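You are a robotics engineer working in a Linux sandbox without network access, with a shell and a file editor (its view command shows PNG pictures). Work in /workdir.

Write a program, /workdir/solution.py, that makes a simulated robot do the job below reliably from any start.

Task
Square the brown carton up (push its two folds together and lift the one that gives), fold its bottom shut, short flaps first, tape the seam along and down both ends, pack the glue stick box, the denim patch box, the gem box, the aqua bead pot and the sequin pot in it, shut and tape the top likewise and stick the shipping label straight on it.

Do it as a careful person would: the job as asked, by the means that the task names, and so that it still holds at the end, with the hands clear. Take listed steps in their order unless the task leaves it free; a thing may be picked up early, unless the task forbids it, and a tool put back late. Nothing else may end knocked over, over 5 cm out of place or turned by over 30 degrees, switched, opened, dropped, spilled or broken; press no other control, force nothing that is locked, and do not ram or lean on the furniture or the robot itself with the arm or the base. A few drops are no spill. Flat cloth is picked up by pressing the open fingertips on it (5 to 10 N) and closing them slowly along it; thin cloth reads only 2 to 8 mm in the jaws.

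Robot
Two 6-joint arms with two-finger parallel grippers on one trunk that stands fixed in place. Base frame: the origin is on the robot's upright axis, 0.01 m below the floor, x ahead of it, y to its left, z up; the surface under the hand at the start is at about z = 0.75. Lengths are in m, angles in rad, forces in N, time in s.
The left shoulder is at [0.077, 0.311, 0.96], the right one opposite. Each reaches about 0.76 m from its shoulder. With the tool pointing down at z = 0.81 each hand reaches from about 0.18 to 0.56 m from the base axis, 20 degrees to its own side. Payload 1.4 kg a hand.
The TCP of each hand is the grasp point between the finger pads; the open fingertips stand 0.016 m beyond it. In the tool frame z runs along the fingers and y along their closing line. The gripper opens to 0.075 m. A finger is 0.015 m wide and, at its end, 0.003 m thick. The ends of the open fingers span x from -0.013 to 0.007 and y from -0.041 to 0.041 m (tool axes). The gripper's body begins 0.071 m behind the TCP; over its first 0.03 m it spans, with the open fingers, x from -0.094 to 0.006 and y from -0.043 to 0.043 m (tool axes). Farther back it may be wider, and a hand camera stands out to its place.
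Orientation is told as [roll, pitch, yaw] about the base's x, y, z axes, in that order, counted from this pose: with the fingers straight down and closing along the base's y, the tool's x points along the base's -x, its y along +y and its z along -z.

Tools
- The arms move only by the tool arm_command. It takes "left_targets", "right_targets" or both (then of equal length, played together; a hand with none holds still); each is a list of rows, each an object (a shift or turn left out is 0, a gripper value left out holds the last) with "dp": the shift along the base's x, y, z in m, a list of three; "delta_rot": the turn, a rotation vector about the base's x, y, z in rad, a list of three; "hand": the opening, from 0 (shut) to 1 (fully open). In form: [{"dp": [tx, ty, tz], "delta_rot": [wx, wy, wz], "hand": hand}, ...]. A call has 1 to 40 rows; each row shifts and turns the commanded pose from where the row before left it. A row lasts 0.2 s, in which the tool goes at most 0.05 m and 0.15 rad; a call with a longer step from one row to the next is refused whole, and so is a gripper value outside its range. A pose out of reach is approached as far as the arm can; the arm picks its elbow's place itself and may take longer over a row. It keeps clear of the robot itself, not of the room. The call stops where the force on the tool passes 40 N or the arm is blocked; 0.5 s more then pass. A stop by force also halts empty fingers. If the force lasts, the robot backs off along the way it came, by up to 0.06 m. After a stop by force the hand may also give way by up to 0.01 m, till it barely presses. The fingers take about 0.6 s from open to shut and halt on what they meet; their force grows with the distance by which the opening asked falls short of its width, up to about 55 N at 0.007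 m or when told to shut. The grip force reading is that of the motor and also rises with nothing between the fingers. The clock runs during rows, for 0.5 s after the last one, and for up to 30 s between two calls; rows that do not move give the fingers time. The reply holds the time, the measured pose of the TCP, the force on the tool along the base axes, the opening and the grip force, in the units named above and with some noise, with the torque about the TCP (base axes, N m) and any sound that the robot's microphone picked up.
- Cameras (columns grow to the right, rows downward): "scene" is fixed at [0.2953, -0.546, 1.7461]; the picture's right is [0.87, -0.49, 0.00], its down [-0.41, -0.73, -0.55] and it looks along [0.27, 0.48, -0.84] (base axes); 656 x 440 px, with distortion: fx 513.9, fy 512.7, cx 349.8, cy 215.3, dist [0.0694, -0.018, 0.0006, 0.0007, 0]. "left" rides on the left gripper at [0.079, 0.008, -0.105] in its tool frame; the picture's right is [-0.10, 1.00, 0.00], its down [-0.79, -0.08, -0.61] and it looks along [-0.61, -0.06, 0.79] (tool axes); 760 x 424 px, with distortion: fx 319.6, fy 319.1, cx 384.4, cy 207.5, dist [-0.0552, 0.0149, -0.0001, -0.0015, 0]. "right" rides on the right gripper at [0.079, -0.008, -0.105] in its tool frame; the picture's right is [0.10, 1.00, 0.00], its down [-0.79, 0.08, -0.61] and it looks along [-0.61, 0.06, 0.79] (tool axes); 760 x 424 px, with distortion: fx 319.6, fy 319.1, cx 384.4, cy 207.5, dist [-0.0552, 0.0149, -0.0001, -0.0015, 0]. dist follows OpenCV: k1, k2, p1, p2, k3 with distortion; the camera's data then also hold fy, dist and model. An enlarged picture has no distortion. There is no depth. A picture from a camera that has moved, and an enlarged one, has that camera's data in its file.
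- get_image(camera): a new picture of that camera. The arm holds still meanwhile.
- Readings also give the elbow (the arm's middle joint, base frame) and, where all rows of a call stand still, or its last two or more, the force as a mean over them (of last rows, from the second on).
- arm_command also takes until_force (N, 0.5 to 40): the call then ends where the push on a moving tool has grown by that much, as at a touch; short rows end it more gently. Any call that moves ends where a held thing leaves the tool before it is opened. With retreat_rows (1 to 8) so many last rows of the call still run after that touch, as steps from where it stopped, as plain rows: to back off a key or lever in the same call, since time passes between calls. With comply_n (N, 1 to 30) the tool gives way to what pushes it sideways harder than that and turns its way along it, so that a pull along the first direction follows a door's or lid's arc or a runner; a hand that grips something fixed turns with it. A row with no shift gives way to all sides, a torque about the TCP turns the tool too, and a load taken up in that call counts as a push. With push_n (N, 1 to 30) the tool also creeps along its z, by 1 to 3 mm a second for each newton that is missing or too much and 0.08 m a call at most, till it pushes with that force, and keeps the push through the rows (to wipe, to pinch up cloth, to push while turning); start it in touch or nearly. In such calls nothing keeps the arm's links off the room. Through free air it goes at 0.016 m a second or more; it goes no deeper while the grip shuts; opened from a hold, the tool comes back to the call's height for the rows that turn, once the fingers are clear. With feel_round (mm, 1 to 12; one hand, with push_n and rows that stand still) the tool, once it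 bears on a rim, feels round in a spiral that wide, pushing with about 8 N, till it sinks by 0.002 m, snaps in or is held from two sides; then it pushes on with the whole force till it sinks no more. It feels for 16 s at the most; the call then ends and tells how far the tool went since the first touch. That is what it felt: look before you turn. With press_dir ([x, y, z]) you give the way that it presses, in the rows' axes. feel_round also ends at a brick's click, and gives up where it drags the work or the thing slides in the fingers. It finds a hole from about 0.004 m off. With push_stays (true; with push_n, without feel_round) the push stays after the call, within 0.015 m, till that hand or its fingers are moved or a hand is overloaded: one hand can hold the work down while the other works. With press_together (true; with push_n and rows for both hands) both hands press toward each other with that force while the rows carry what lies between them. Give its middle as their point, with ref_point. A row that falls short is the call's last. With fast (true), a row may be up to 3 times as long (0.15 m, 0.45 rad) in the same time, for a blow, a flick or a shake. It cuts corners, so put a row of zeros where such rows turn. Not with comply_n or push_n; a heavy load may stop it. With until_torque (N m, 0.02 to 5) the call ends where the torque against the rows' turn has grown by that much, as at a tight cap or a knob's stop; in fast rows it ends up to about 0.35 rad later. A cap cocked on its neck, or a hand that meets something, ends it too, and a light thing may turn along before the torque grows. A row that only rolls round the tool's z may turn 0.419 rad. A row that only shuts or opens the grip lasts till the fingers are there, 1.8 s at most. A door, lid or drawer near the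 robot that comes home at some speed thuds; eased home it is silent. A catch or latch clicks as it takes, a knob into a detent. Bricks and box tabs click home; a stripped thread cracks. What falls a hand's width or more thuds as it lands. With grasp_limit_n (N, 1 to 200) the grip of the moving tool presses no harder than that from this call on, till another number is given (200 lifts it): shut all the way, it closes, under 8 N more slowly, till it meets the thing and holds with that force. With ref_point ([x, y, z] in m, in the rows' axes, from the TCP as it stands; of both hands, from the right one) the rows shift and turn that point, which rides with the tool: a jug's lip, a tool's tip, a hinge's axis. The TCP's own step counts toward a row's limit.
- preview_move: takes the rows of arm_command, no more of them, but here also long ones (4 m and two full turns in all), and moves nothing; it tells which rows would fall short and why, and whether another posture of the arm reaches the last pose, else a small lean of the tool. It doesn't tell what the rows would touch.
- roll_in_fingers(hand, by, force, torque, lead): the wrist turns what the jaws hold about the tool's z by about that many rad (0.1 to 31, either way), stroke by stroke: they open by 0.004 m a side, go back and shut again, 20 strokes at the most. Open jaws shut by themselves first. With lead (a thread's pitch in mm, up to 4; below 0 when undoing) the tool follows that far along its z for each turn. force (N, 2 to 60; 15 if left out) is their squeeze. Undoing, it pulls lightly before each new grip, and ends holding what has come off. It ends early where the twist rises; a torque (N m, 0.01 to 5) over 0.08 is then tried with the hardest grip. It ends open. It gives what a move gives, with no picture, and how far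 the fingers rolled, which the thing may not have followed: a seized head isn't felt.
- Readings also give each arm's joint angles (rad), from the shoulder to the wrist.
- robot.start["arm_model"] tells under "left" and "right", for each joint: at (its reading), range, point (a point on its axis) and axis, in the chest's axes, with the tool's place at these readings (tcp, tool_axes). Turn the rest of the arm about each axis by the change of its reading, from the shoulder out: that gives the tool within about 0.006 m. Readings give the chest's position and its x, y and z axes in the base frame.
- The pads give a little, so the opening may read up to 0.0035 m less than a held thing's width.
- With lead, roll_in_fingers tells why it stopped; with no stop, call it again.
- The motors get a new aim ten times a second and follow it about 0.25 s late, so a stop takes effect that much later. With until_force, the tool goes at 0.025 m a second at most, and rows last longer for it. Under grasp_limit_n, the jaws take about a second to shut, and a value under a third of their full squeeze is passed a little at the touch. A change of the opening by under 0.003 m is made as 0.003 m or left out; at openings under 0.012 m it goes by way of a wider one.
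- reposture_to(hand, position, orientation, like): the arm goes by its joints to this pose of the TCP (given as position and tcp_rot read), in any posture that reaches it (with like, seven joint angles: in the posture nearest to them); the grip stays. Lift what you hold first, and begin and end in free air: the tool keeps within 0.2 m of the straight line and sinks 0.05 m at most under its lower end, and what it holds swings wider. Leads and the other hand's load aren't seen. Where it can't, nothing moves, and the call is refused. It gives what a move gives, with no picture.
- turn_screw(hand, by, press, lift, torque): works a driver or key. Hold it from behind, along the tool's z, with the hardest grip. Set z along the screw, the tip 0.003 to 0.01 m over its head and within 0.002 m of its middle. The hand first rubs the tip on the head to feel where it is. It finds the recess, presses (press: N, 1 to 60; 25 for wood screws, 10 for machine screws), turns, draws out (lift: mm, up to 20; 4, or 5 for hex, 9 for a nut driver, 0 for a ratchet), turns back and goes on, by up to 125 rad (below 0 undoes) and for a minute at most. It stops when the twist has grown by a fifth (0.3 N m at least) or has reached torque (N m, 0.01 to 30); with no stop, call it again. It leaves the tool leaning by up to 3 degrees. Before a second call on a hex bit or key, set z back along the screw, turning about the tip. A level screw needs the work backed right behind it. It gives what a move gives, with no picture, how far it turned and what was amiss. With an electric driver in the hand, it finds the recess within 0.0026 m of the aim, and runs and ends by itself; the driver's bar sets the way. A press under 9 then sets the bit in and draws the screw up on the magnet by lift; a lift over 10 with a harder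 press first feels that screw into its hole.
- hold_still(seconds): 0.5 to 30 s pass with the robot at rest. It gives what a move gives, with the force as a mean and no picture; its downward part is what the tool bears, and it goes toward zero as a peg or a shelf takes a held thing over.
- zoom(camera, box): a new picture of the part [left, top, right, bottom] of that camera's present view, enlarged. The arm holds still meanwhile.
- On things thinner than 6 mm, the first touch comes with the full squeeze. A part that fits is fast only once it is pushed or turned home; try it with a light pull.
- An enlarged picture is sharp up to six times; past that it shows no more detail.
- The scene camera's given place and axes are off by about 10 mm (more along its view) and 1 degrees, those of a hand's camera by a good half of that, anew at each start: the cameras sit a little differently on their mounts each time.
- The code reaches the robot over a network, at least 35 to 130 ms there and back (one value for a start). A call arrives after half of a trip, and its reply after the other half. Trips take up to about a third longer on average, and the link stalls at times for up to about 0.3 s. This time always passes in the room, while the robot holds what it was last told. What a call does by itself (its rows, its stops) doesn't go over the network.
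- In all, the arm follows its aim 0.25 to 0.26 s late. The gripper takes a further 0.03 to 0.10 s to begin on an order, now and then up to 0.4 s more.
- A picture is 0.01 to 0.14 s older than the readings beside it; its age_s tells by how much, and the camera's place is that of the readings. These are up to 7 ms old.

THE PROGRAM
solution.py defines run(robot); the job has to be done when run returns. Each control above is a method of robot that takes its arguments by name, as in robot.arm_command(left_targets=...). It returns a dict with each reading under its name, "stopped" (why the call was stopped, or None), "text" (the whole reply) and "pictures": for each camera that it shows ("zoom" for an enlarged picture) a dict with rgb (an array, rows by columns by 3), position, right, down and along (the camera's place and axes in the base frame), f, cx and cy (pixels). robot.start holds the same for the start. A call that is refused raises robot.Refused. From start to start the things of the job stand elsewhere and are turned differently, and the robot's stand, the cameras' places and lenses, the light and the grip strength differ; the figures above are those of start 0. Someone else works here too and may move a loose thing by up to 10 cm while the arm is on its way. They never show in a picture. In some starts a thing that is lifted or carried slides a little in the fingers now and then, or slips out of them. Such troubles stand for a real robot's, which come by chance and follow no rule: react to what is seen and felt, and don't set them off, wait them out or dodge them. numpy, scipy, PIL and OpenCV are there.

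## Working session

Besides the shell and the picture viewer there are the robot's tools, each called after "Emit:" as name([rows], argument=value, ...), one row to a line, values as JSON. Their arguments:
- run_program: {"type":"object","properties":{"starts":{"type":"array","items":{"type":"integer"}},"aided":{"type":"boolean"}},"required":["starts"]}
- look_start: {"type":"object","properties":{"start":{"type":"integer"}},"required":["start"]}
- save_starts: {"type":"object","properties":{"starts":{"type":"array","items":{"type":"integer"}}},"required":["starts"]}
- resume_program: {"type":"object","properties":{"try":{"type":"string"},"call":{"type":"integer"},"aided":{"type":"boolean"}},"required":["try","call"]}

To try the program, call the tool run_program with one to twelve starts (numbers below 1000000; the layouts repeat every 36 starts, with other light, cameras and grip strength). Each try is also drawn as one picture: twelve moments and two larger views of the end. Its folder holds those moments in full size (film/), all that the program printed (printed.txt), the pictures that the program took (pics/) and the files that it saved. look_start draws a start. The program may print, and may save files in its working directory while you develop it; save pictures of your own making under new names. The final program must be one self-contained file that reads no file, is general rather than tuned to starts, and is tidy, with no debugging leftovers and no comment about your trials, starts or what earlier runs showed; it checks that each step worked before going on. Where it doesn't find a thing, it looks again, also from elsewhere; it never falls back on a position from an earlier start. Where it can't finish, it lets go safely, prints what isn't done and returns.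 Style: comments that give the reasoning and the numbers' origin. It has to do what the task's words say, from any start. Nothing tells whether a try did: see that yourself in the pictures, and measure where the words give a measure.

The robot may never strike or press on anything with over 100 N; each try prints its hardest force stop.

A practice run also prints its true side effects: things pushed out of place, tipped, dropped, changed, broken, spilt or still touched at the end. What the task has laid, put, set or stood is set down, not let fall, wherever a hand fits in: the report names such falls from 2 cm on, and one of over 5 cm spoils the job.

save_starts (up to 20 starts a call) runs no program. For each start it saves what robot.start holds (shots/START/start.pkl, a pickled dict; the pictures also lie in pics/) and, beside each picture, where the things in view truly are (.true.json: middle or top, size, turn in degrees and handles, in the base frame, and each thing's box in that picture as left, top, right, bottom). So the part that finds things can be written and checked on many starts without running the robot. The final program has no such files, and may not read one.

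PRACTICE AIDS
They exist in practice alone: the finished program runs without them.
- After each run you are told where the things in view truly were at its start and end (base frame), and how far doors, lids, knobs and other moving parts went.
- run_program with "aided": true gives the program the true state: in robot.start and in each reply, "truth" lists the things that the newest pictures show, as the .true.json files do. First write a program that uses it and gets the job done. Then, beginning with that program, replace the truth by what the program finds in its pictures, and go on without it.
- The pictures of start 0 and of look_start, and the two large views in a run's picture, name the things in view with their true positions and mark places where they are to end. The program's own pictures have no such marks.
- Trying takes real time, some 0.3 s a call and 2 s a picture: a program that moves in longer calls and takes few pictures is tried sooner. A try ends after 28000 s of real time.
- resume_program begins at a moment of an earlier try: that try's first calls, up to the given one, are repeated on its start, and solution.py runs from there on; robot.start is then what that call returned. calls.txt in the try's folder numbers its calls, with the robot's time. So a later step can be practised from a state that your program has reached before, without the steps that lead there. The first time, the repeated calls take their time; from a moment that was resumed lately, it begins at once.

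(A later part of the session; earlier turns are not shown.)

```bash
cd /workdir && cat dev/k10_base.py dev/k20_arms.py
```

```text
import copy
import itertools

import cv2
import numpy as np
from scipy import ndimage, sparse
from scipy.optimize import least_squares
from scipy.sparse.csgraph import connected_components
from scipy.sparse.linalg import spsolve
from scipy.spatial.transform import Rotation

# ----------------------------------------------------------------------------
# Geometry helpers (they all take stacks of vectors and poses as well)
# ----------------------------------------------------------------------------
EX, EY, EZ = np.eye(3)
ZERO = np.zeros(3)
DEG = np.pi / 180
SIDES = LEFT, RIGHT = "left", "right"
OTHER = {LEFT: RIGHT, RIGHT: LEFT}
TOOL_DOWN = np.diag([-1.0, 1.0, -1.0])  # tool axes at roll = pitch = yaw = 0


class Failed(Exception):
    """A step did not work and could not be put right."""


def require(condition, trouble):
    if not condition:
        raise Failed(trouble)


def vec(*parts):
    return np.stack(np.broadcast_arrays(*parts), -1).astype(float)


def dot(a, b):
    return np.sum(np.multiply(a, b), -1)


def length(v):
    return np.sqrt(dot(v, v))


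def unit(v):
    return np.asarray(v, float) / np.maximum(length(v), 1e-12)[..., None]


def apply(matrix, v):
    return np.einsum("...ij,...j->...i", matrix, np.asarray(v, float))


def transposed(matrix):
    return np.swapaxes(matrix, -1, -2)


def skew(v):
    return np.cross(np.eye(3), np.asarray(v, float)[..., None, :])


def rot(axis, angle=1.0):
    w = np.asarray(axis, float) * np.asarray(angle, float)[..., None]
    a, K = length(w)[..., None, None], skew(w)
    return np.eye(3) + np.sinc(a / np.pi) * K + 0.5 * np.sinc(a / (2 * np.pi)) ** 2 * (K @ K)


def rotvec(matrix):
    return Rotation.from_matrix(matrix.reshape(-1, 3, 3)).as_rotvec().reshape(matrix.shape[:-1])


def wrap(angle, period=2 * np.pi):
    return (angle + period / 2) % period - period / 2


def excess(value, limit, scale):
    """A cost that is 0 up to the limit and reaches 1 a `scale` beyond it (below it, if that is negative)."""
    return np.maximum((value - limit) / scale, 0) ** 3


def grid(*axes):
    return [a.ravel() for a in np.meshgrid(*axes, indexing="ij")]


class Pose:
    """A rigid frame, or a stack of them: origin p and axes R (columns)."""

    def __init__(self, p=ZERO, R=np.eye(3)):
        p, R = np.asarray(p, float), np.asarray(R, float)
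        self.shape = np.broadcast_shapes(p.shape[:-1], R.shape[:-2])
        self.p, self.R = np.broadcast_to(p, self.shape + (3,)), np.broadcast_to(R, self.shape + (3, 3))

    def __matmul__(self, other):
        if isinstance(other, Pose):
            return Pose(self @ other.p, self.R @ other.R)
        return self.p + apply(self.R, other)

    def __getitem__(self, index):
        return Pose(self.p[index], self.R[index])

    def __len__(self):
        return self.shape[0]

    def inv(self):
        return Pose(-apply(transposed(self.R), self.p), transposed(self.R))

    def shifted(self, d):
        return Pose(self.p + d, self.R)

    def turned(self, w, about=None):
        about = self.p if about is None else np.asarray(about, float)
        return Pose(about + apply(rot(w), self.p - about), rot(w) @ self.R)

    def turn_to(self, other):
        return rotvec(other.R @ transposed(self.R))

    def toward(self, other, share):
        share = np.asarray(share, float)[..., None]
        return Pose(self.p + share * (other.p - self.p), rot(share * self.turn_to(other)) @ self.R)

    def gap(self, other):
        return vec(length(other.p - self.p), length(self.turn_to(other)))

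    @property
    def yaw(self):
        return np.arctan2(self.R[..., 1, 0], self.R[..., 0, 0])


def stacked(poses):
    return Pose([pose.p for pose in poses], [pose.R for pose in poses])


def planar(x, y, z, yaw):
    return Pose(vec(x, y, z), rot(EZ, yaw))


def nudge(change):
    """The pose that six numbers stand for: a shift and a rotation vector."""
    return Pose(change[..., :3], rot(change[..., 3:6]))


def axes(z, x):
    """Right-handed axes from their z and roughly their x. For a tool: the fingers and the camera's side."""
    z = unit(z)
    x = unit(x - z * dot(x, z)[..., None])
    return vec(x, np.cross(z, x), z)


def down(yaw=0.0, lean=0.0, roll=0.0):
    """Fingers down, their tips swung by `lean` away from the camera and by `roll` to the left."""
    return rot(EZ, yaw) @ rot(EX, roll) @ rot(-EY, lean) @ TOOL_DOWN


# ----------------------------------------------------------------------------
# Arm kinematics (lengths and ranges are those of robot.start["arm_model"])
# ----------------------------------------------------------------------------
ARM_ROOT = {LEFT: vec(0.06, 0.3, 0.96), RIGHT: vec(0.06, -0.3, 0.96)}
ROOT_SHIFT = dict.fromkeys(SIDES, ZERO)  # how far each base truly stands from there; calibrate() measures it
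MIRROR = {LEFT: -1.0, RIGHT: 1.0}
SHOULDER_OUT, FOREARM_KINK = 0.02, 0.2402
LINKS = UPPER_ARM, FOREARM, WRIST_LINK = vec(0.264, 0.2522, 0.074)
WRIST_TO_TCP = vec(0.044, 0.0, 0.1663)  # tool axes, from where the last two joint axes cross
JOINT_LOW = vec(-2.583, -1.536, 0.035, -1.536, 0.035, -2.059)
JOINT_HIGH = vec(3.019, 2.059, 3.054, 1.536, 3.107, 2.059)


def arm_posture(side, pose):
    """Joint angles for a TCP pose, and the margin to the nearest limit (rad)."""
    root, mirror = ARM_ROOT[side] + ROOT_SHIFT[side], MIRROR[side]
    wrist = pose @ -WRIST_TO_TCP - root
    out = unit(wrist * (1, 1, 0))
    fingers = pose.R[..., 2]
    pitch = np.arctan2(dot(fingers, out), fingers[..., 2]) % (2 * np.pi)
    sin, cos = np.sin(pitch)[..., None], np.cos(pitch)[..., None]
    normal = sin * EZ - cos * out
    swing = np.arcsin(np.clip(dot(fingers, np.cross(EZ, out)), -1, 1))
    roll = np.arctan2(-dot(pose.R[..., 1], normal), -dot(pose.R[..., 0], normal))
    span = wrist - WRIST_LINK * (sin * out + cos * EZ) - SHOULDER_OUT * out
    cos_bend = (dot(span, span) - UPPER_ARM**2 - FOREARM**2) / (2 * UPPER_ARM * FOREARM)
    bend = np.arccos(np.clip(cos_bend, -1, 1))
    upper = (np.arctan2(dot(span, out), span[..., 2])
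             - np.arctan2(FOREARM * np.sin(bend), UPPER_ARM + FOREARM * np.cos(bend)))
    q = vec(mirror * np.arctan2(out[..., 1], out[..., 0]), upper, bend + FOREARM_KINK,
            pitch - upper - bend - FOREARM_KINK, np.pi / 2 - mirror * swing, -mirror * roll)
    # A nearly straight elbow counts as a limit too: there the arm can neither yield nor go on.
    stretch = bend - 0.2 - 3 * np.maximum(cos_bend - 1, 0)
    return q, np.minimum(np.minimum(q - JOINT_LOW, JOINT_HIGH - q).min(-1), stretch)


def link_pitches(q):
    """How far upper arm, forearm and wrist link lean from the vertical."""
    return np.cumsum(q[..., 1:4], -1) - (0, FOREARM_KINK, 0)


def link_frames(side, q):
    """Frames at the starts of the three links (z along each), and the TCP's."""
    heading, pitches = rot(EZ, MIRROR[side] * q[..., 0]), link_pitches(q)
    frames, at = [], ARM_ROOT[side] + ROOT_SHIFT[side] + SHOULDER_OUT * heading[..., 0]
    for i, link in enumerate(LINKS):
        frames.append(Pose(at, heading @ rot(EY, pitches[..., i])))
        at = frames[-1] @ (link * EZ)
    R = frames[-1].R @ rot(EX, MIRROR[side] * (q[..., 4] - np.pi / 2)) @ rot(EZ, MIRROR[side] * q[..., 5])
    return frames + [Pose(at + apply(R, WRIST_TO_TCP), R)]


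def tool_pose(side, q):
    return link_frames(side, np.asarray(q))[-1]


def jacobian(side, q):
    """TCP shift (rows 0-2) and turn (rows 3-5) per radian of each joint."""
    here, nudged = tool_pose(side, q), tool_pose(side, q + 1e-5 * np.eye(6))
    return np.hstack([nudged.p - here.p, here.turn_to(nudged)]).T / 1e-5


def margin(side, pose):
    return arm_posture(side, pose)[1]


def weight_torque(side, q):
    """What the arm's own weight does to each joint: about 8 N of hand, and 4, 7 and 11 N more up the arm."""
    hand = tool_pose(side, q).R @ vec(-0.035, 0, -0.115)
    torque = jacobian(side, q).T @ np.r_[-8 * EZ, np.cross(hand, -8 * EZ)]
    torque[1:4] += np.cumsum((np.sin(link_pitches(q)) * (5.8, 2.75, 0.24))[::-1])[::-1]
    return torque


def read_pose(reply, side):
    turn = Rotation.from_euler("xyz", reply[side + "_tcp_rot"]).as_matrix()
    return Pose(reply[side + "_position"] + ROOT_SHIFT[side], turn @ TOOL_DOWN)


# ----------------------------------------------------------------------------
# Moving the arms
# ----------------------------------------------------------------------------
ROW_TIME, MAX_ROWS, FULL_OPENING = 0.2, 40, 0.075
ROW_LIMIT = vec(0.049, 0.147)
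JOINT_STIFFNESS = vec(80, 80, 80, 10, 10, 10)  # N m per rad between command and reading
# Friction leaves each joint this far (rad) behind its command, and farther per N m that it bears.
JOINT_LAG = vec(0.008, 0.007, 0.006, 0.015, 0.013, 0.015)
LAG_PER_TORQUE = vec(0.002, 0.0022, 0.0026, 0.008, 0.012, 0.012)
# The links give behind their motors, unseen by the readings but seen by the hand cameras.
JOINT_FLEX = vec(0.05, 0.045, 0.02, 0.6, 0.7, 0.85) * DEG  # per N m
JOINT_PLAY = vec(0.14, 0.1, 0.12, 0.03, 0.09, 0.04) * DEG


def give(motor_torque):
    return JOINT_FLEX * motor_torque + JOINT_PLAY * np.tanh(motor_torque / 0.05)


class Arms:
    """Absolute moves of the true hands on top of the robot's relative rows.

    `aim` is where a hand is wanted. What is `sent` differs from it, joint by joint, by the joint's
    zero offset, by the lag that friction causes in the direction that the joint is `going`, by the
    bend that makes the soft joint exert the wanted `push`, and by a `trim` from the readings.
    """

    def __init__(self, robot):
        self.robot, self.reply = robot, robot.start
        self.offset = {side: np.zeros(6) for side in SIDES}
        self.width = {side: self.opening(side) for side in SIDES}
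        self.point = {side: TIP for side in SIDES}  # where the push acts, in tool axes
        self.burden = {side: (0.0, ZERO) for side in SIDES}  # weight held, and where it acts
        self.aim, self.sent, self.going, self.trim, self.push, self.wanted = {}, {}, {}, {}, {}, {}
        for side in SIDES:
            self.resync(side)

    def resync(self, side):
        """After a stop the robot takes the read pose as its command."""
        self.sent[side] = read_pose(self.reply, side)
        self.aim[side] = self.pose(side)
        self.going[side], self.trim[side], self.push[side] = np.zeros((3, 6))
        self.wanted[side] = self.joints(side)

    def anchor(self, side):
        """After a row that fell short the robot's command is unknown; this sets it outright. For free air."""
        self.resync(side)
        try:
            self.reply = self.robot.reposture_to(hand=side, position=self.reply[side + "_position"],
                                                 orientation=self.reply[side + "_tcp_rot"],
                                                 like=self.reply[side + "_joint angles"])
        except self.robot.Refused:
            pass

    def joints(self, side, reading=None):
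        """The true joint angles, for the newest or a given reading of the TCP."""
        read = arm_posture(side, read_pose(self.reply, side) if reading is None else reading)[0]
        torque = JOINT_STIFFNESS * (arm_posture(side, self.sent[side])[0] - read) - weight_torque(side, read)
        return read + self.offset[side] - give(torque)

    def pose(self, side):
        return tool_pose(side, self.joints(side))

    def force(self, side):
        return np.array(self.reply.get(side + "_mean force", self.reply[side + "_ft_force"]))

    def opening(self, side):
        return self.reply[side + "_gripper_width"]

    def _lead(self, side, goal, push):
        q, room = arm_posture(side, goal)
        if room < -0.05 and room < margin(side, self.aim[side]) - 0.01:
            raise Failed(f"the {side} hand can't reach {np.round(goal.p, 3)}")
        weight, centre = self.burden[side]
        twist = np.cross(goal.R @ self.point[side], push[:3]) + np.cross(goal.R @ centre, weight * EZ)
        extra = jacobian(side, q).T @ (push + np.r_[weight * EZ, twist])
        torque = extra - weight_torque(side, q)
        q = q + extra / JOINT_STIFFNESS
        change = q - self.wanted[side]
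        self.going[side] = np.clip(self.going[side] + change / 0.008, -1, 1)
        self.trim[side] = self.trim[side] * np.exp(-np.abs(change) / 0.2)
        self.aim[side], self.push[side], self.wanted[side] = goal, push, q
        lag = (JOINT_LAG + LAG_PER_TORQUE * np.abs(torque)) * self.going[side] + self.trim[side]
        q = q - self.offset[side] + lag + give(torque + lag * JOINT_STIFFNESS)
        return tool_pose(side, np.clip(q, JOINT_LOW + (0.005, 0.005, 0.3, 0.005, 0.005, 0.005), JOINT_HIGH - 0.005))

    def play(self, paths, widths=None, push=None, **options):
        """Run lists of poses, one per row. Returns why the robot stopped, or None.

        `push` gives, per hand, the force (and torque) that it is to exert by the last row.
        """
        widths, push = widths or {}, push or {}
        paths = {**{side: [self.aim[side]] for side in {**widths, **push}}, **paths}
        count = max(map(len, paths.values()))
        self.width.update(widths)
        pushes = {}
        for side in paths:
            end = np.asarray(push.get(side, self.push[side]), float)
            pushes[side] = np.linspace(self.push[side], np.pad(end, (0, 6 - len(end))), count + 1)[1:]
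        steps, last = [], dict(self.sent)
        for i in range(count):
            goal = {side: self._lead(side, path[min(i, len(path) - 1)], pushes[side][i])
                    for side, path in paths.items()}
            n = int(max((last[side].gap(goal[side]) / ROW_LIMIT).max() for side in paths)) + 1
            steps += [{side: last[side].toward(goal[side], (k + 1) / n) for side in paths} for k in range(n)]
            last = goal
        for first in range(0, len(steps), MAX_ROWS):
            targets = {side + "_targets": [] for side in paths}
            for step in steps[first:first + MAX_ROWS]:
                for side, goal in step.items():
                    here = self.sent[side]
                    row = {"dp": (goal.p - here.p).tolist(), "delta_rot": here.turn_to(goal).tolist()}
                    if side in widths:
                        row["hand"] = float(np.clip(widths[side] / FULL_OPENING, 0, 1))
                    targets[side + "_targets"].append(row)
                    self.sent[side] = goal
            self.reply = self.robot.arm_command(**targets, **options)
            stopped = self.reply["stopped"] or ("out of reach" in self.reply["text"] and "out of reach")
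            if stopped:
                for side in paths:
                    self.resync(side)
                return stopped
        return None

    def move(self, goals, widths=None, speed=0.18, **options):
        """Straight moves through one or more waypoints per hand, played together, easing out."""
        goals = {side: [g] if isinstance(g, Pose) and not g.shape else list(g) for side, g in goals.items()}
        count = max(map(len, goals.values()))
        points = {side: stacked([self.aim[side]] + g + g[-1:] * (count - len(g))) for side, g in goals.items()}
        step = (speed * ROW_TIME, min(0.13, 6 * speed * ROW_TIME))
        rows = np.max([(p[:-1].gap(p[1:]) / step).max(-1) for p in points.values()], 0)
        marks = np.r_[0, np.cumsum(rows + 1e-6)]
        tail = min(0.7, 0.5 * marks[-1])
        cruise = marks[-1] - tail
        times = np.r_[np.linspace(0, cruise, int(cruise) + 2)[1:], cruise + 0.7 * tail, marks[-1]]
        share, leg = np.modf(np.minimum(np.interp(times, marks, np.arange(count + 1)), count - 1e-9))
        leg = leg.astype(int)
        return self.play({side: p[leg].toward(p[leg + 1], share) for side, p in points.items()}, widths, **options)

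    def stay(self, widths=None, push=None, rows=5, **options):
        """Change openings or pushes without going anywhere."""
        sides = {**(widths or {}), **(push or {})}
        return self.play({side: [self.aim[side]] * rows for side in sides}, widths, push, **options)

    def settle(self, *sides, tolerance=0.002, tries=4):
        """Trim the commands until the hands are at their aims. For hands in free air."""
        for _ in range(tries):
            off = [side for side in sides if length(self.pose(side).p - self.aim[side].p) > tolerance]
            if not off:
                return
            for side in off:
                error = arm_posture(side, self.aim[side])[0] - self.joints(side)
                # A joint that is led the right way and still short needs more lead.
                self.trim[side] = self.trim[side] + error * np.where(self.going[side] * error > 0, 0.8, 0.3)
                self.going[side] = np.clip(self.going[side] + error / 0.008, -1, 1)
            self.play({side: [self.aim[side]] * 2 for side in off})
```

```bash
cd /workdir && cat dev/k30_plan.py dev/k40_things.py dev/k45_calib.py
```

```text
# ----------------------------------------------------------------------------
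# Keeping clear: the arms as balls, everything else as boxes
# ----------------------------------------------------------------------------
TIP = vec(0.001, 0, 0.016)  # middle of the shut fingertips, tool axes
# x, y, z and radius in mm, measured in pictures of one hand taken by the other.
FINGER_BALLS = np.array([[1, 1, 12, 4], [0, 2, 0, 6], [-11, 1, -2, 5], [-1, 3, -16, 7], [-24, 2, -16, 6],
                         [-4, 7, -33, 11], [-22, 5, -32, 9], [-41, 4, -34, 9], [-62, 6, -46, 9],
                         [-8, 12, -56, 16], [-44, 12, -56, 16], [-80, 12, -57, 16]]) / 1000
HAND_BALLS = np.array([[-18, 26, -76, 18], [-18, -26, -76, 18], [-70, 26, -76, 18], [-70, -26, -76, 18],
                       [-44, 0, -100, 32], [-44, 0, -132, 32], [-44, 0, -166, 36],
                       [83, 0, -123, 29], [45, 0, -120, 12], [12, 0, -115, 12]]) / 1000
LINK_BALLS = [np.array([[0, 0, 140, 50], [0, 0, 205, 50], [0, 0, 264, 62]]) / 1000,
              np.array([[-45, 0, 60, 42], [-32, 0, 115, 40], [-19, 0, 170, 40], [-9, 0, 212, 42]]) / 1000,
              np.array([[0, 0, 0, 48], [-35, 0, 38, 32], [-62, 0, 74, 44]]) / 1000]
AT_TIP = 6  # so many of the first balls make up the fingertips


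class Boxes:
    """Oriented boxes: a stack of poses with their half sizes."""

    def __init__(self, pose=Pose(np.zeros((0, 3))), half=np.zeros((0, 3))):
        self.pose = Pose(np.reshape(pose.p, (-1, 3)), np.reshape(pose.R, (-1, 3, 3)))
        self.half = np.reshape(half, (-1, 3))

    @classmethod
    def spanning(cls, *ranges):
        """From (x0, x1, y0, y1, z0, z1) for each box."""
        ranges = np.reshape(ranges, (-1, 3, 2))
        return cls(Pose(ranges.mean(-1)), np.ptp(ranges, axis=-1) / 2)

    def __add__(self, other):
        pose = Pose(np.vstack([self.pose.p, other.pose.p]), np.vstack([self.pose.R, other.pose.R]))
        return Boxes(pose, np.vstack([self.half, other.half]))

    def __getitem__(self, index):
        return Boxes(self.pose[index], self.half[index])

    def at(self, pose):
        return Boxes(pose @ self.pose, self.half)

    def distance(self, points):
        flat = np.reshape(points, (-1, 3)).T
        nearest = np.full(flat.shape[1], 1.0)
        for centre, turn, half in zip(self.pose.p, self.pose.R, self.half):
            out = np.abs(turn.T @ flat - (centre @ turn)[:, None]) - half[:, None]
            nearest = np.minimum(nearest, np.sqrt((np.maximum(out, 0) ** 2).sum(0)) + np.minimum(out.max(0), 0))
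        return nearest.reshape(np.shape(points)[:-1])

    def corners(self):
        return self.pose[:, None] @ (self.half[:, None] * vec(*grid(*[(-1, 1)] * 3)))

    def balls(self, size=0.02):
        """Balls that fill the boxes, for things that a hand carries."""
        found = []
        for pose, half in zip(self.pose, self.half):
            radius = np.clip(half.min(), 0.005, size)
            inner = np.maximum(half - radius, 0)
            points = vec(*grid(*[np.linspace(-h, h, int(np.ceil(h / size - 0.2)) + 1) for h in inner]))
            found.append(np.c_[pose @ (points - points.mean(0)), np.full(len(points), radius)])
        return np.vstack(found)


HOPELESS = 40.0  # score of a stroke that is out of reach or would collide
NO_BALLS = np.zeros((0, 4))
# The stand and the two arms' bases, as preview_move outlines them.
ROBOT_BODY = Boxes.spanning((-0.2, 0.16, -0.42, 0.42, 0.3, 0.85),
                            (0.01, 0.11, 0.25, 0.35, 0.85, 1.0), (0.01, 0.11, -0.35, -0.25, 0.85, 1.0))


def arm_balls(side, q, opening, load=NO_BALLS):
    """Centres (..., n, 3) and radii of the balls of an arm: fingertips first, then hand, links and load."""
    frames = link_frames(side, q[..., None, :])
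    fingers = np.repeat(FINGER_BALLS + (0, opening / 2, 0, 0), 2, 0)
    fingers[1::2, 1] *= -1
    parts = list(zip([frames[3]] + frames[2::-1] + [frames[3]],
                     [np.vstack([fingers, HAND_BALLS])] + LINK_BALLS[::-1] + [load]))
    return (np.concatenate([frame @ balls[:, :3] for frame, balls in parts], -2),
            np.concatenate([balls[:, 3] for _, balls in parts]))


class Space:
    """What one arm has to keep clear of.

    `avoid` is never to be touched. `work` may be touched by the fingertips and the load, and come the
    closer to the hand the nearer it is to the tips. `arm` holds the balls of the other arm.
    """

    def __init__(self, side, avoid, work=Boxes(), arm=NO_BALLS, opening=0.0, load=NO_BALLS):
        self.side, self.avoid, self.work, self.arm = side, avoid, work, arm
        self.opening, self.load = opening, load

    def spare(self, q):
        """By how much (m) each posture is clearer than it needs to be."""
        centres, radii = arm_balls(self.side, q, self.opening, self.load)
        spare = ((self.avoid + ROBOT_BODY).distance(centres) - radii).min(-1) - 0.012
        own = slice(AT_TIP, len(radii) - len(self.load))
        from_tip = length(centres[..., own, :] - centres[..., :2, :].mean(-2, keepdims=True)) - self.opening / 2
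        need = np.clip(0.15 * (from_tip - 0.06), -0.005, 0.012)
        spare = np.minimum(spare, (self.work.distance(centres[..., own, :]) - radii[own] - need).min(-1))
        if len(self.arm):
            squared = dot(centres, centres)[..., None] + dot(self.arm[:, :3], self.arm[:, :3]) - 2 * centres @ self.arm[:, :3].T
            between = np.sqrt(np.abs(squared)) - radii[:, None] - self.arm[:, 3]
            spare = np.minimum(spare, between.min((-1, -2)) - 0.016)
        return spare

    def route(self, start, goal):
        """A clear way between two poses as a list of poses."""
        rng = np.random.default_rng(0)
        ends = np.clip(arm_posture(self.side, stacked([start, goal]))[0], JOINT_LOW, JOINT_HIGH)
        at_ends = np.minimum(self.spare(ends) - 0.002, 0.006)
        shares = np.linspace(0, 1, 9)[1:, None]
        vias = np.array([ends[0] * (1 - s) + ends[1] * s for s in (1 / 3, 2 / 3)])
        raised = stacked([start, goal])[None].shifted(vec(0, 0, [0.03, 0.06, 0.1, 0.15, 0.2])[:, None])
        tries = np.concatenate([vias[None], arm_posture(self.side, raised)[0]])
        for attempt in range(16):
            tries = np.clip(tries, np.minimum(JOINT_LOW + (0.1, 0.1, 0.5, 0.1, 0.1, 0.1), ends.min(0)),
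                            np.maximum(JOINT_HIGH - 0.1, ends.max(0)))
            knots = np.concatenate([np.broadcast_to(ends[:1], (len(tries), 1, 6)), tries,
                                    np.broadcast_to(ends[1:], (len(tries), 1, 6))], 1)
            q = (knots[:, :-1, None] * (1 - shares) + knots[:, 1:, None] * shares).reshape(len(tries), -1, 6)
            poses = tool_pose(self.side, q)
            need = np.minimum(np.minimum(at_ends[0] + 0.15 * length(poses.p - start.p),
                                         at_ends[1] + 0.15 * length(poses.p - goal.p)), 0.012)
            short = np.maximum(need - self.spare(q), 0)
            # The rows give poses, not joints, so the way must not need a second posture for any of them.
            short += 0.05 * (np.abs(arm_posture(self.side, poses)[0] - q).max(-1) > 0.01)
            score = 300 * (short.max(1) + short.mean(1)) + length(np.diff(knots, axis=1) * (2, 2, 1.5, 1, 1, 0.4)).sum(1)
            pick = score.argmin()
            if short[pick].max() < 0.002 and attempt != 1:
                break
            spread = rng.choice([0.05, 0.15, 0.4], (60, 1, 1))
            noise = rng.normal(size=(60, 2, 6)) * 0.7 + rng.normal(size=(60, 1, 6)) * 0.7
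            tries = np.concatenate([tries[pick:pick + 1], tries[pick] + spread * noise])
        if short[pick].max() > 0.014:
            raise Failed(f"the {self.side} hand has no clear way to {np.round(goal.p, 3)}")
        return list(poses[pick][:-1]) + [goal]


def best_stroke(spaces, strokes, cost):
    """Index and score of the best among strokes, a (candidates, steps) stack of TCP poses, with a space per step.

    To its `cost` is added: 0 if it is well within reach and clear, about 1 where it only just is, more beyond.
    """
    bound = np.broadcast_to(cost, len(strokes)).astype(float)
    room = np.full(len(strokes), np.inf)
    for step in range(len(spaces)):
        alive = np.flatnonzero((room > 0) & (bound < HOPELESS))
        room[alive] = np.minimum(room[alive], margin(spaces[0].side, strokes[alive, step]))
    bound += np.where(room > 0, excess(room, 0.25, -0.16), HOPELESS)
    order, best = np.argsort(bound), (0, HOPELESS)
    steps = list(range(len(spaces)))
    for first in range(0, len(order), 150):
        batch = order[first:first + 150]
        if bound[batch[0]] >= best[1]:
            break
        score = bound[batch]
        for step in list(steps):
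            space = spaces[step]
            spare = space.spare(arm_posture(space.side, strokes[batch, step])[0])
            score = np.maximum(score, bound[batch] + excess(spare, 0.008, -0.012))
            keep = score < best[1]
            batch, score = batch[keep], score[keep]
            if keep.mean() < 0.5:  # the step that rules out most is tried first from now on
                steps.insert(0, steps.pop(steps.index(step)))
            if not len(batch):
                break
        else:
            best = batch[score.argmin()], score.min()
    return best


def tilt(R):
    return np.arccos(np.clip(-R[..., 2, 2], -1, 1))


def overhang(R, toward, up=EZ):
    """By what angle the shut fingers lean out over their tip in a direction. One of their edges slopes by 42 degrees."""
    edges = apply(R[..., None, :, :], [[0, 0.13, -1], [0, -0.13, -1], [-0.9, 0.13, -1], [-0.9, -0.13, -1]])
    return np.arctan2(dot(edges, toward), dot(edges, up)).max(-1)


# The ways to hold the hand among which a step chooses.
ATTITUDES = down(*grid(np.arange(-165, 181, 15) * DEG, np.arange(-40, 101, 10) * DEG, np.arange(-70, 71, 10) * DEG))


# ----------------------------------------------------------------------------
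# The things of the job (sizes in m, as measured in the pictures)
# ----------------------------------------------------------------------------
CARD = 0.0037  # thickness of the board
LONG, SHORT = 0.24, 0.17  # inner lengths of the walls
FLAP = 0.085
HINGE = vec(0.0505, 0.0468, 0.0505, 0.0468)  # from the walls' middle; the short flaps fold in under the long
FRONT_WALL, RIGHT_WALL, BACK_WALL, LEFT_WALL = range(4)
LONG_WALLS, SHORT_WALLS = (FRONT_WALL, BACK_WALL), (RIGHT_WALL, LEFT_WALL)
BOTTOM, TOP = 0, 1


class Carton:
    """Four walls that shear as a parallelogram, with a flap at each end of each.

    The frame sits in the middle of the front wall's inner face, which is the wall that the flat carton
    lies on: x points to the top end, y to the left wall and z into the carton. `corner` is the angle
    between front and left wall. `flaps[end][wall]` is 0 in line with the wall and pi/2 when shut.
    """

    def __init__(self, pose, corner=2 * DEG, flaps=np.zeros((2, 4))):
        self.pose, self.corner, self.flaps = pose, corner, np.array(flaps, float)

    def changed(self, pose=None, corner=None, flaps=()):
        other = Carton(self.pose if pose is None else pose, self.corner if corner is None else corner, self.flaps)
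        for which, angle in dict(flaps).items():
            other.flaps[which] = angle
        return other

    def sheared(self, corner):
        """With another corner angle: about its middle if it stands, else on the wall that it lies on."""
        other, lowest = self.changed(corner=corner), self.walls().p[:, 2].argmin()
        if self.up is None:
            return other.changed(self.walls()[lowest] @ other.walls()[lowest].inv() @ self.pose)
        return other.changed(self.pose.shifted(self.middle.p - other.middle.p))

    def put(self, middle, height):
        """With its middle over and turned like `middle`, and its lowest point at that height."""
        other = self.changed(middle @ self.middle.inv() @ self.pose)
        return other.changed(other.pose.shifted((height - other.boxes().corners()[..., 2].min()) * EZ))

    def left_to_right(self, walls):
        return dict(zip(SIDES, sorted(walls, key=lambda wall: -self.walls().p[wall, 1])))

    def walls(self):
        """Frames like the carton's own, in the middle of each wall's inner face."""
        side = SHORT * vec(0, -np.cos(self.corner), np.sin(self.corner))
        middles = [ZERO, (side - LONG * EY) / 2, side, (side + LONG * EY) / 2]
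        return self.pose @ Pose(middles, rot(-EX, vec(0, self.corner, np.pi, np.pi + self.corner)))

    def flap_frames(self):
        """Frames [end][wall] in the middle of each crease: x along the flap, z out of its inner face."""
        end = vec(-1, 1)[:, None]
        turn = rot(EZ, vec(np.pi, 0)[:, None]) @ rot(-EY, self.flaps)
        return self.walls() @ Pose(vec(end * HINGE, 0, -CARD / 2), turn)

    def boxes(self):
        """The four walls, the four bottom flaps and the four top flaps."""
        widths = vec(LONG, SHORT, LONG, SHORT) / 2
        walls = Boxes(self.walls() @ Pose(-CARD / 2 * EZ), vec(HINGE, widths, CARD / 2))
        flaps = Boxes(self.flap_frames() @ Pose(FLAP / 2 * EX), np.tile(vec(FLAP / 2, widths - 0.003, CARD / 2), (2, 1)))
        return walls + flaps

    @property
    def middle(self):
        """The carton's axes, at its centre."""
        return Pose(self.walls().p.mean(0), self.pose.R)

    @property
    def up(self):
        """The end that points up; None if the carton lies on a wall."""
        return None if abs(self.pose.R[2, 0]) < 0.7 else int(self.pose.R[2, 0] > 0)

    @property
    def lid(self):
        """The middle of the standing carton's upper face: x along the seam to the left, z up."""
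        along = self.pose.R[:, 1] * np.sign(self.pose.R[1, 1] - 0.7 * self.pose.R[0, 1])
        return Pose(self.middle.p + (HINGE[0] + CARD / 2) * EZ, axes(EZ, along))


# The tape gun's frame lies on the table under the roll's hub, x along the handle toward the roller.
GUN_HANDLE = Boxes.spanning((-0.188, -0.06, -0.038, -0.016, 0.015, 0.044))
GUN_SHAPE = GUN_HANDLE + Boxes.spanning((-0.054, 0.054, -0.04, 0.04, 0, 0.058), (-0.04, 0.04, -0.054, 0.054, 0, 0.058),
                                        (0.04, 0.119, -0.07, -0.01, 0, 0.058))
ROLLER, ROLLER_RADIUS = vec(0.106, -0.057, 0.029), 0.0125
GUN_WEIGHT, GUN_CENTRE = 3.7, vec(-0.01, -0.012, 0.025)
LABEL_LONG, LABEL_WIDE = 0.114, 0.076
LABEL_CORNERS = vec(*grid((-LABEL_LONG / 2, LABEL_LONG / 2), (-LABEL_WIDE / 2, LABEL_WIDE / 2)), 0)
LABEL_ON_FEEDER = Pose((-0.027, 0, 0.075))  # its near end stands out by 0.024
FEEDER_SHAPE = Boxes.spanning((-0.06, 0.06, -0.059, 0.059, 0, 0.076), (-0.085, -0.06, -0.04, 0.04, 0.072, 0.076))
BOARD_HEIGHT = 0.008
BOARD_SHAPE = Boxes.spanning((-0.15, 0.15, -0.095, 0.095, 0, BOARD_HEIGHT))
CARTON, GUN, FEEDER, BOARD = "carton", "tape gun", "label feeder", "board"
ITEM_SIZES = {"glue stick box": (0.11, 0.042, 0.024), "denim patch box": (0.1, 0.052, 0.022),
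              "gem box": (0.07, 0.046, 0.026), "aqua bead pot": (0.048, 0.048, 0.038), "sequin pot": (0.048, 0.048, 0.038)}
SHAPES = {GUN: GUN_SHAPE, FEEDER: FEEDER_SHAPE, BOARD: BOARD_SHAPE,
          **{name: Boxes.spanning((-x / 2, x / 2, -y / 2, y / 2, 0, z)) for name, (x, y, z) in ITEM_SIZES.items()}}


# ----------------------------------------------------------------------------
# The hand cameras, and what they tell about the arms
# ----------------------------------------------------------------------------
def camera_pose(picture, side):
    return Pose(picture["position"] + ROOT_SHIFT[side], axes(np.array(picture["along"]), np.array(picture["right"])))


class View:
    """An undistorted picture, with the camera's true pose and both arms' joint angles and openings at the time."""

    def __init__(self, picture, side, joints, openings, mount):
        self.focal, self.centre = vec(picture["f"], picture.get("fy", picture["f"])), vec(picture["cx"], picture["cy"])
        matrix = np.vstack([np.c_[np.diag(self.focal), self.centre], EZ])
        self.rgb = cv2.undistort(np.asarray(picture["rgb"], np.uint8), matrix, np.array(picture.get("dist", [0] * 5), float))
        self.side, self.joints, self.openings, self.pose = side, joints, openings, tool_pose(side, joints[side]) @ mount

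    def project(self, points):
        local = (points - self.pose.p) @ self.pose.R
        return self.centre + self.focal * local[..., :2] / np.maximum(local[..., 2:], 0.005)

    def rays(self, pixels):
        return vec(*np.moveaxis((pixels - self.centre) / self.focal, -1, 0), 1) @ self.pose.R.T


def match_features(views):
    """Features that three or more views share: the view, the feature's number and the pixel of each sighting."""
    sift, pixels, looks = cv2.SIFT_create(1500, contrastThreshold=0.02), [], []
    for view in views:
        # What is dark in nearly all pictures of a camera is its own hand.
        hand = np.mean([other.rgb.max(2) < 95 for other in views if other.side == view.side], 0) > 0.7
        found, look = sift.detectAndCompute(view.rgb, np.uint8(~ndimage.maximum_filter(hand, 21)))
        pixels.append(np.reshape([point.pt for point in found], (-1, 2)))
        looks.append(np.sqrt(look / look.sum(1, keepdims=True)) if found else None)
    first, links = np.r_[0, np.cumsum([len(p) for p in pixels])], [np.zeros((0, 2), int)]
    for i, j in itertools.combinations(np.flatnonzero(np.diff(first) > 20), 2):
        unlike = 1 - looks[i] @ looks[j].T
        two, b = np.partition(unlike, 1, axis=1)[:, :2], unlike.argmin(1)
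        normal = unit(np.cross(views[i].rays(pixels[i]), views[j].rays(pixels[j][b])))
        a = np.flatnonzero((two[:, 0] < 0.64 * two[:, 1]) & (unlike.argmin(0)[b] == np.arange(len(b)))
                           & (np.abs(normal @ (views[i].pose.p - views[j].pose.p)) < 0.06))
        if len(a) >= 14:
            pair = [(pixels[k][chosen] - views[k].centre) / views[k].focal for k, chosen in ((i, a), (j, b[a]))]
            agree = cv2.findEssentialMat(*pair, np.eye(3), cv2.RANSAC, 0.999, 1 / views[i].focal[0])[1]
            if agree is not None and agree.sum() >= 12:
                links.append(np.c_[first[i] + a, first[j] + b[a]][agree.ravel() > 0])
    links = np.vstack(links)
    feature = connected_components(sparse.coo_matrix((np.ones(len(links)), links.T), (first[-1],) * 2), directed=False)[1]
    view, count = np.repeat(np.arange(len(views)), np.diff(first)), np.bincount(feature)
    keep = ((count >= 3) & (count == np.bincount(np.unique(np.c_[feature, view], axis=0)[:, 0])))[feature]
    return view[keep], np.unique(feature[keep], return_inverse=True)[1], np.vstack(pixels)[keep]


# Expected errors of an arm (joint zeros, camera mount, place of the base), and of a single pose once those are known.
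ARM_ERROR = np.r_[vec(0.4, 0.35, 0.3, 3, 2, 3) * DEG, np.repeat((0.004, 0.5 * DEG), 3), 0.012, 0.012, 0.005]
POSE_ERROR = np.repeat((0.0006, 0.12 * DEG), 3)


def adjust_bundle(views, mounts):
    """The errors of both arms that make all views agree (Gauss-Newton with robust weights), and the features' places."""
    view, feature, pixels = match_features(views)
    arm = np.array([SIDES.index(v.side) for v in views])
    if min(len(set(view[arm[view] == k])) for k in (0, 1)) < 6:
        raise Failed("the hand cameras see too little to measure the arms by")
    focal, centre = [np.array([getattr(v, name) for v in views])[view] for name in ("focal", "centre")]
    slopes, cameras = (pixels - centre) / focal, stacked([v.pose for v in views])[view]
    rays = unit(apply(cameras.R, vec(*slopes.T, 1)))
    across = np.eye(3) - 0.995 * rays[:, :, None] * rays[:, None]
    sums = [np.zeros((feature.max() + 1, 3, k)) for k in (3, 1)]
    np.add.at(sums[0], feature, across)
    np.add.at(sums[1], feature, across @ (cameras.p + 0.5 * rays)[..., None])
    prior = np.r_[ARM_ERROR, ARM_ERROR, np.tile(POSE_ERROR, len(views))] ** -2.0
    state = np.r_[np.zeros(len(prior)), np.linalg.solve(*sums).ravel()]
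    errors, own, points = state[:30].reshape(2, 15), state[30:len(prior)].reshape(-1, 6), state[len(prior):].reshape(-1, 3)
    columns = np.c_[15 * arm[view, None] + np.arange(15), 30 + 6 * view[:, None] + np.arange(6),
                    len(prior) + 3 * feature[:, None] + np.arange(3)]
    for tolerance in np.r_[np.geomspace(25, 0.7, 12), 0.7, 0.7]:  # pixels
        joints = [v.joints[v.side] + errors[k, :6] for v, k in zip(views, arm)]
        tools = stacked([tool_pose(v.side, q) for v, q in zip(views, joints)])
        cameras = tools @ stacked([mounts[v.side] for v in views]) @ nudge(errors[arm, 6:12]) @ nudge(own)
        shift, turn = np.split(np.array([jacobian(v.side, q) for v, q in zip(views, joints)]), 2, 1)
        back = transposed(cameras.R)
        per_joint = np.concatenate([back @ (shift - skew(cameras.p - tools.p) @ turn), back @ turn], 1)
        local = cameras.shifted(errors[arm, 12:]).inv()[view] @ points[feature]
        depth = np.maximum(local[:, 2:], 0.05)
        miss = (local[:, :2] / depth - slopes) * focal
        weight = (local[:, 2] > 0.05) / np.hypot(1, length(miss) / tolerance)
        per_local = (weight[:, None] * focal / depth)[..., None] * (np.eye(3)[:2] - (local[:, :2] / depth)[..., None] * EZ)
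        per_camera = np.concatenate([-per_local, per_local @ skew(local)], 2)
        per_point = per_local @ back[view]
        slope = np.concatenate([per_camera @ per_joint[view], per_camera, -per_point, per_camera, per_point], 2)
        J = sparse.csr_matrix((slope.ravel(), np.repeat(columns, 2, 0).ravel(), 24 * np.arange(miss.size + 1)), (miss.size, len(state)))
        state -= spsolve((J.T @ J + sparse.diags(np.r_[prior, np.full(points.size, 30.0)])).tocsc(),
                         J.T @ (miss * weight[:, None]).ravel() + np.r_[prior, np.zeros(points.size)] * state)
    sure = np.bincount(feature, length(miss) < 1.5) >= 4
    return errors, points[sure]
```

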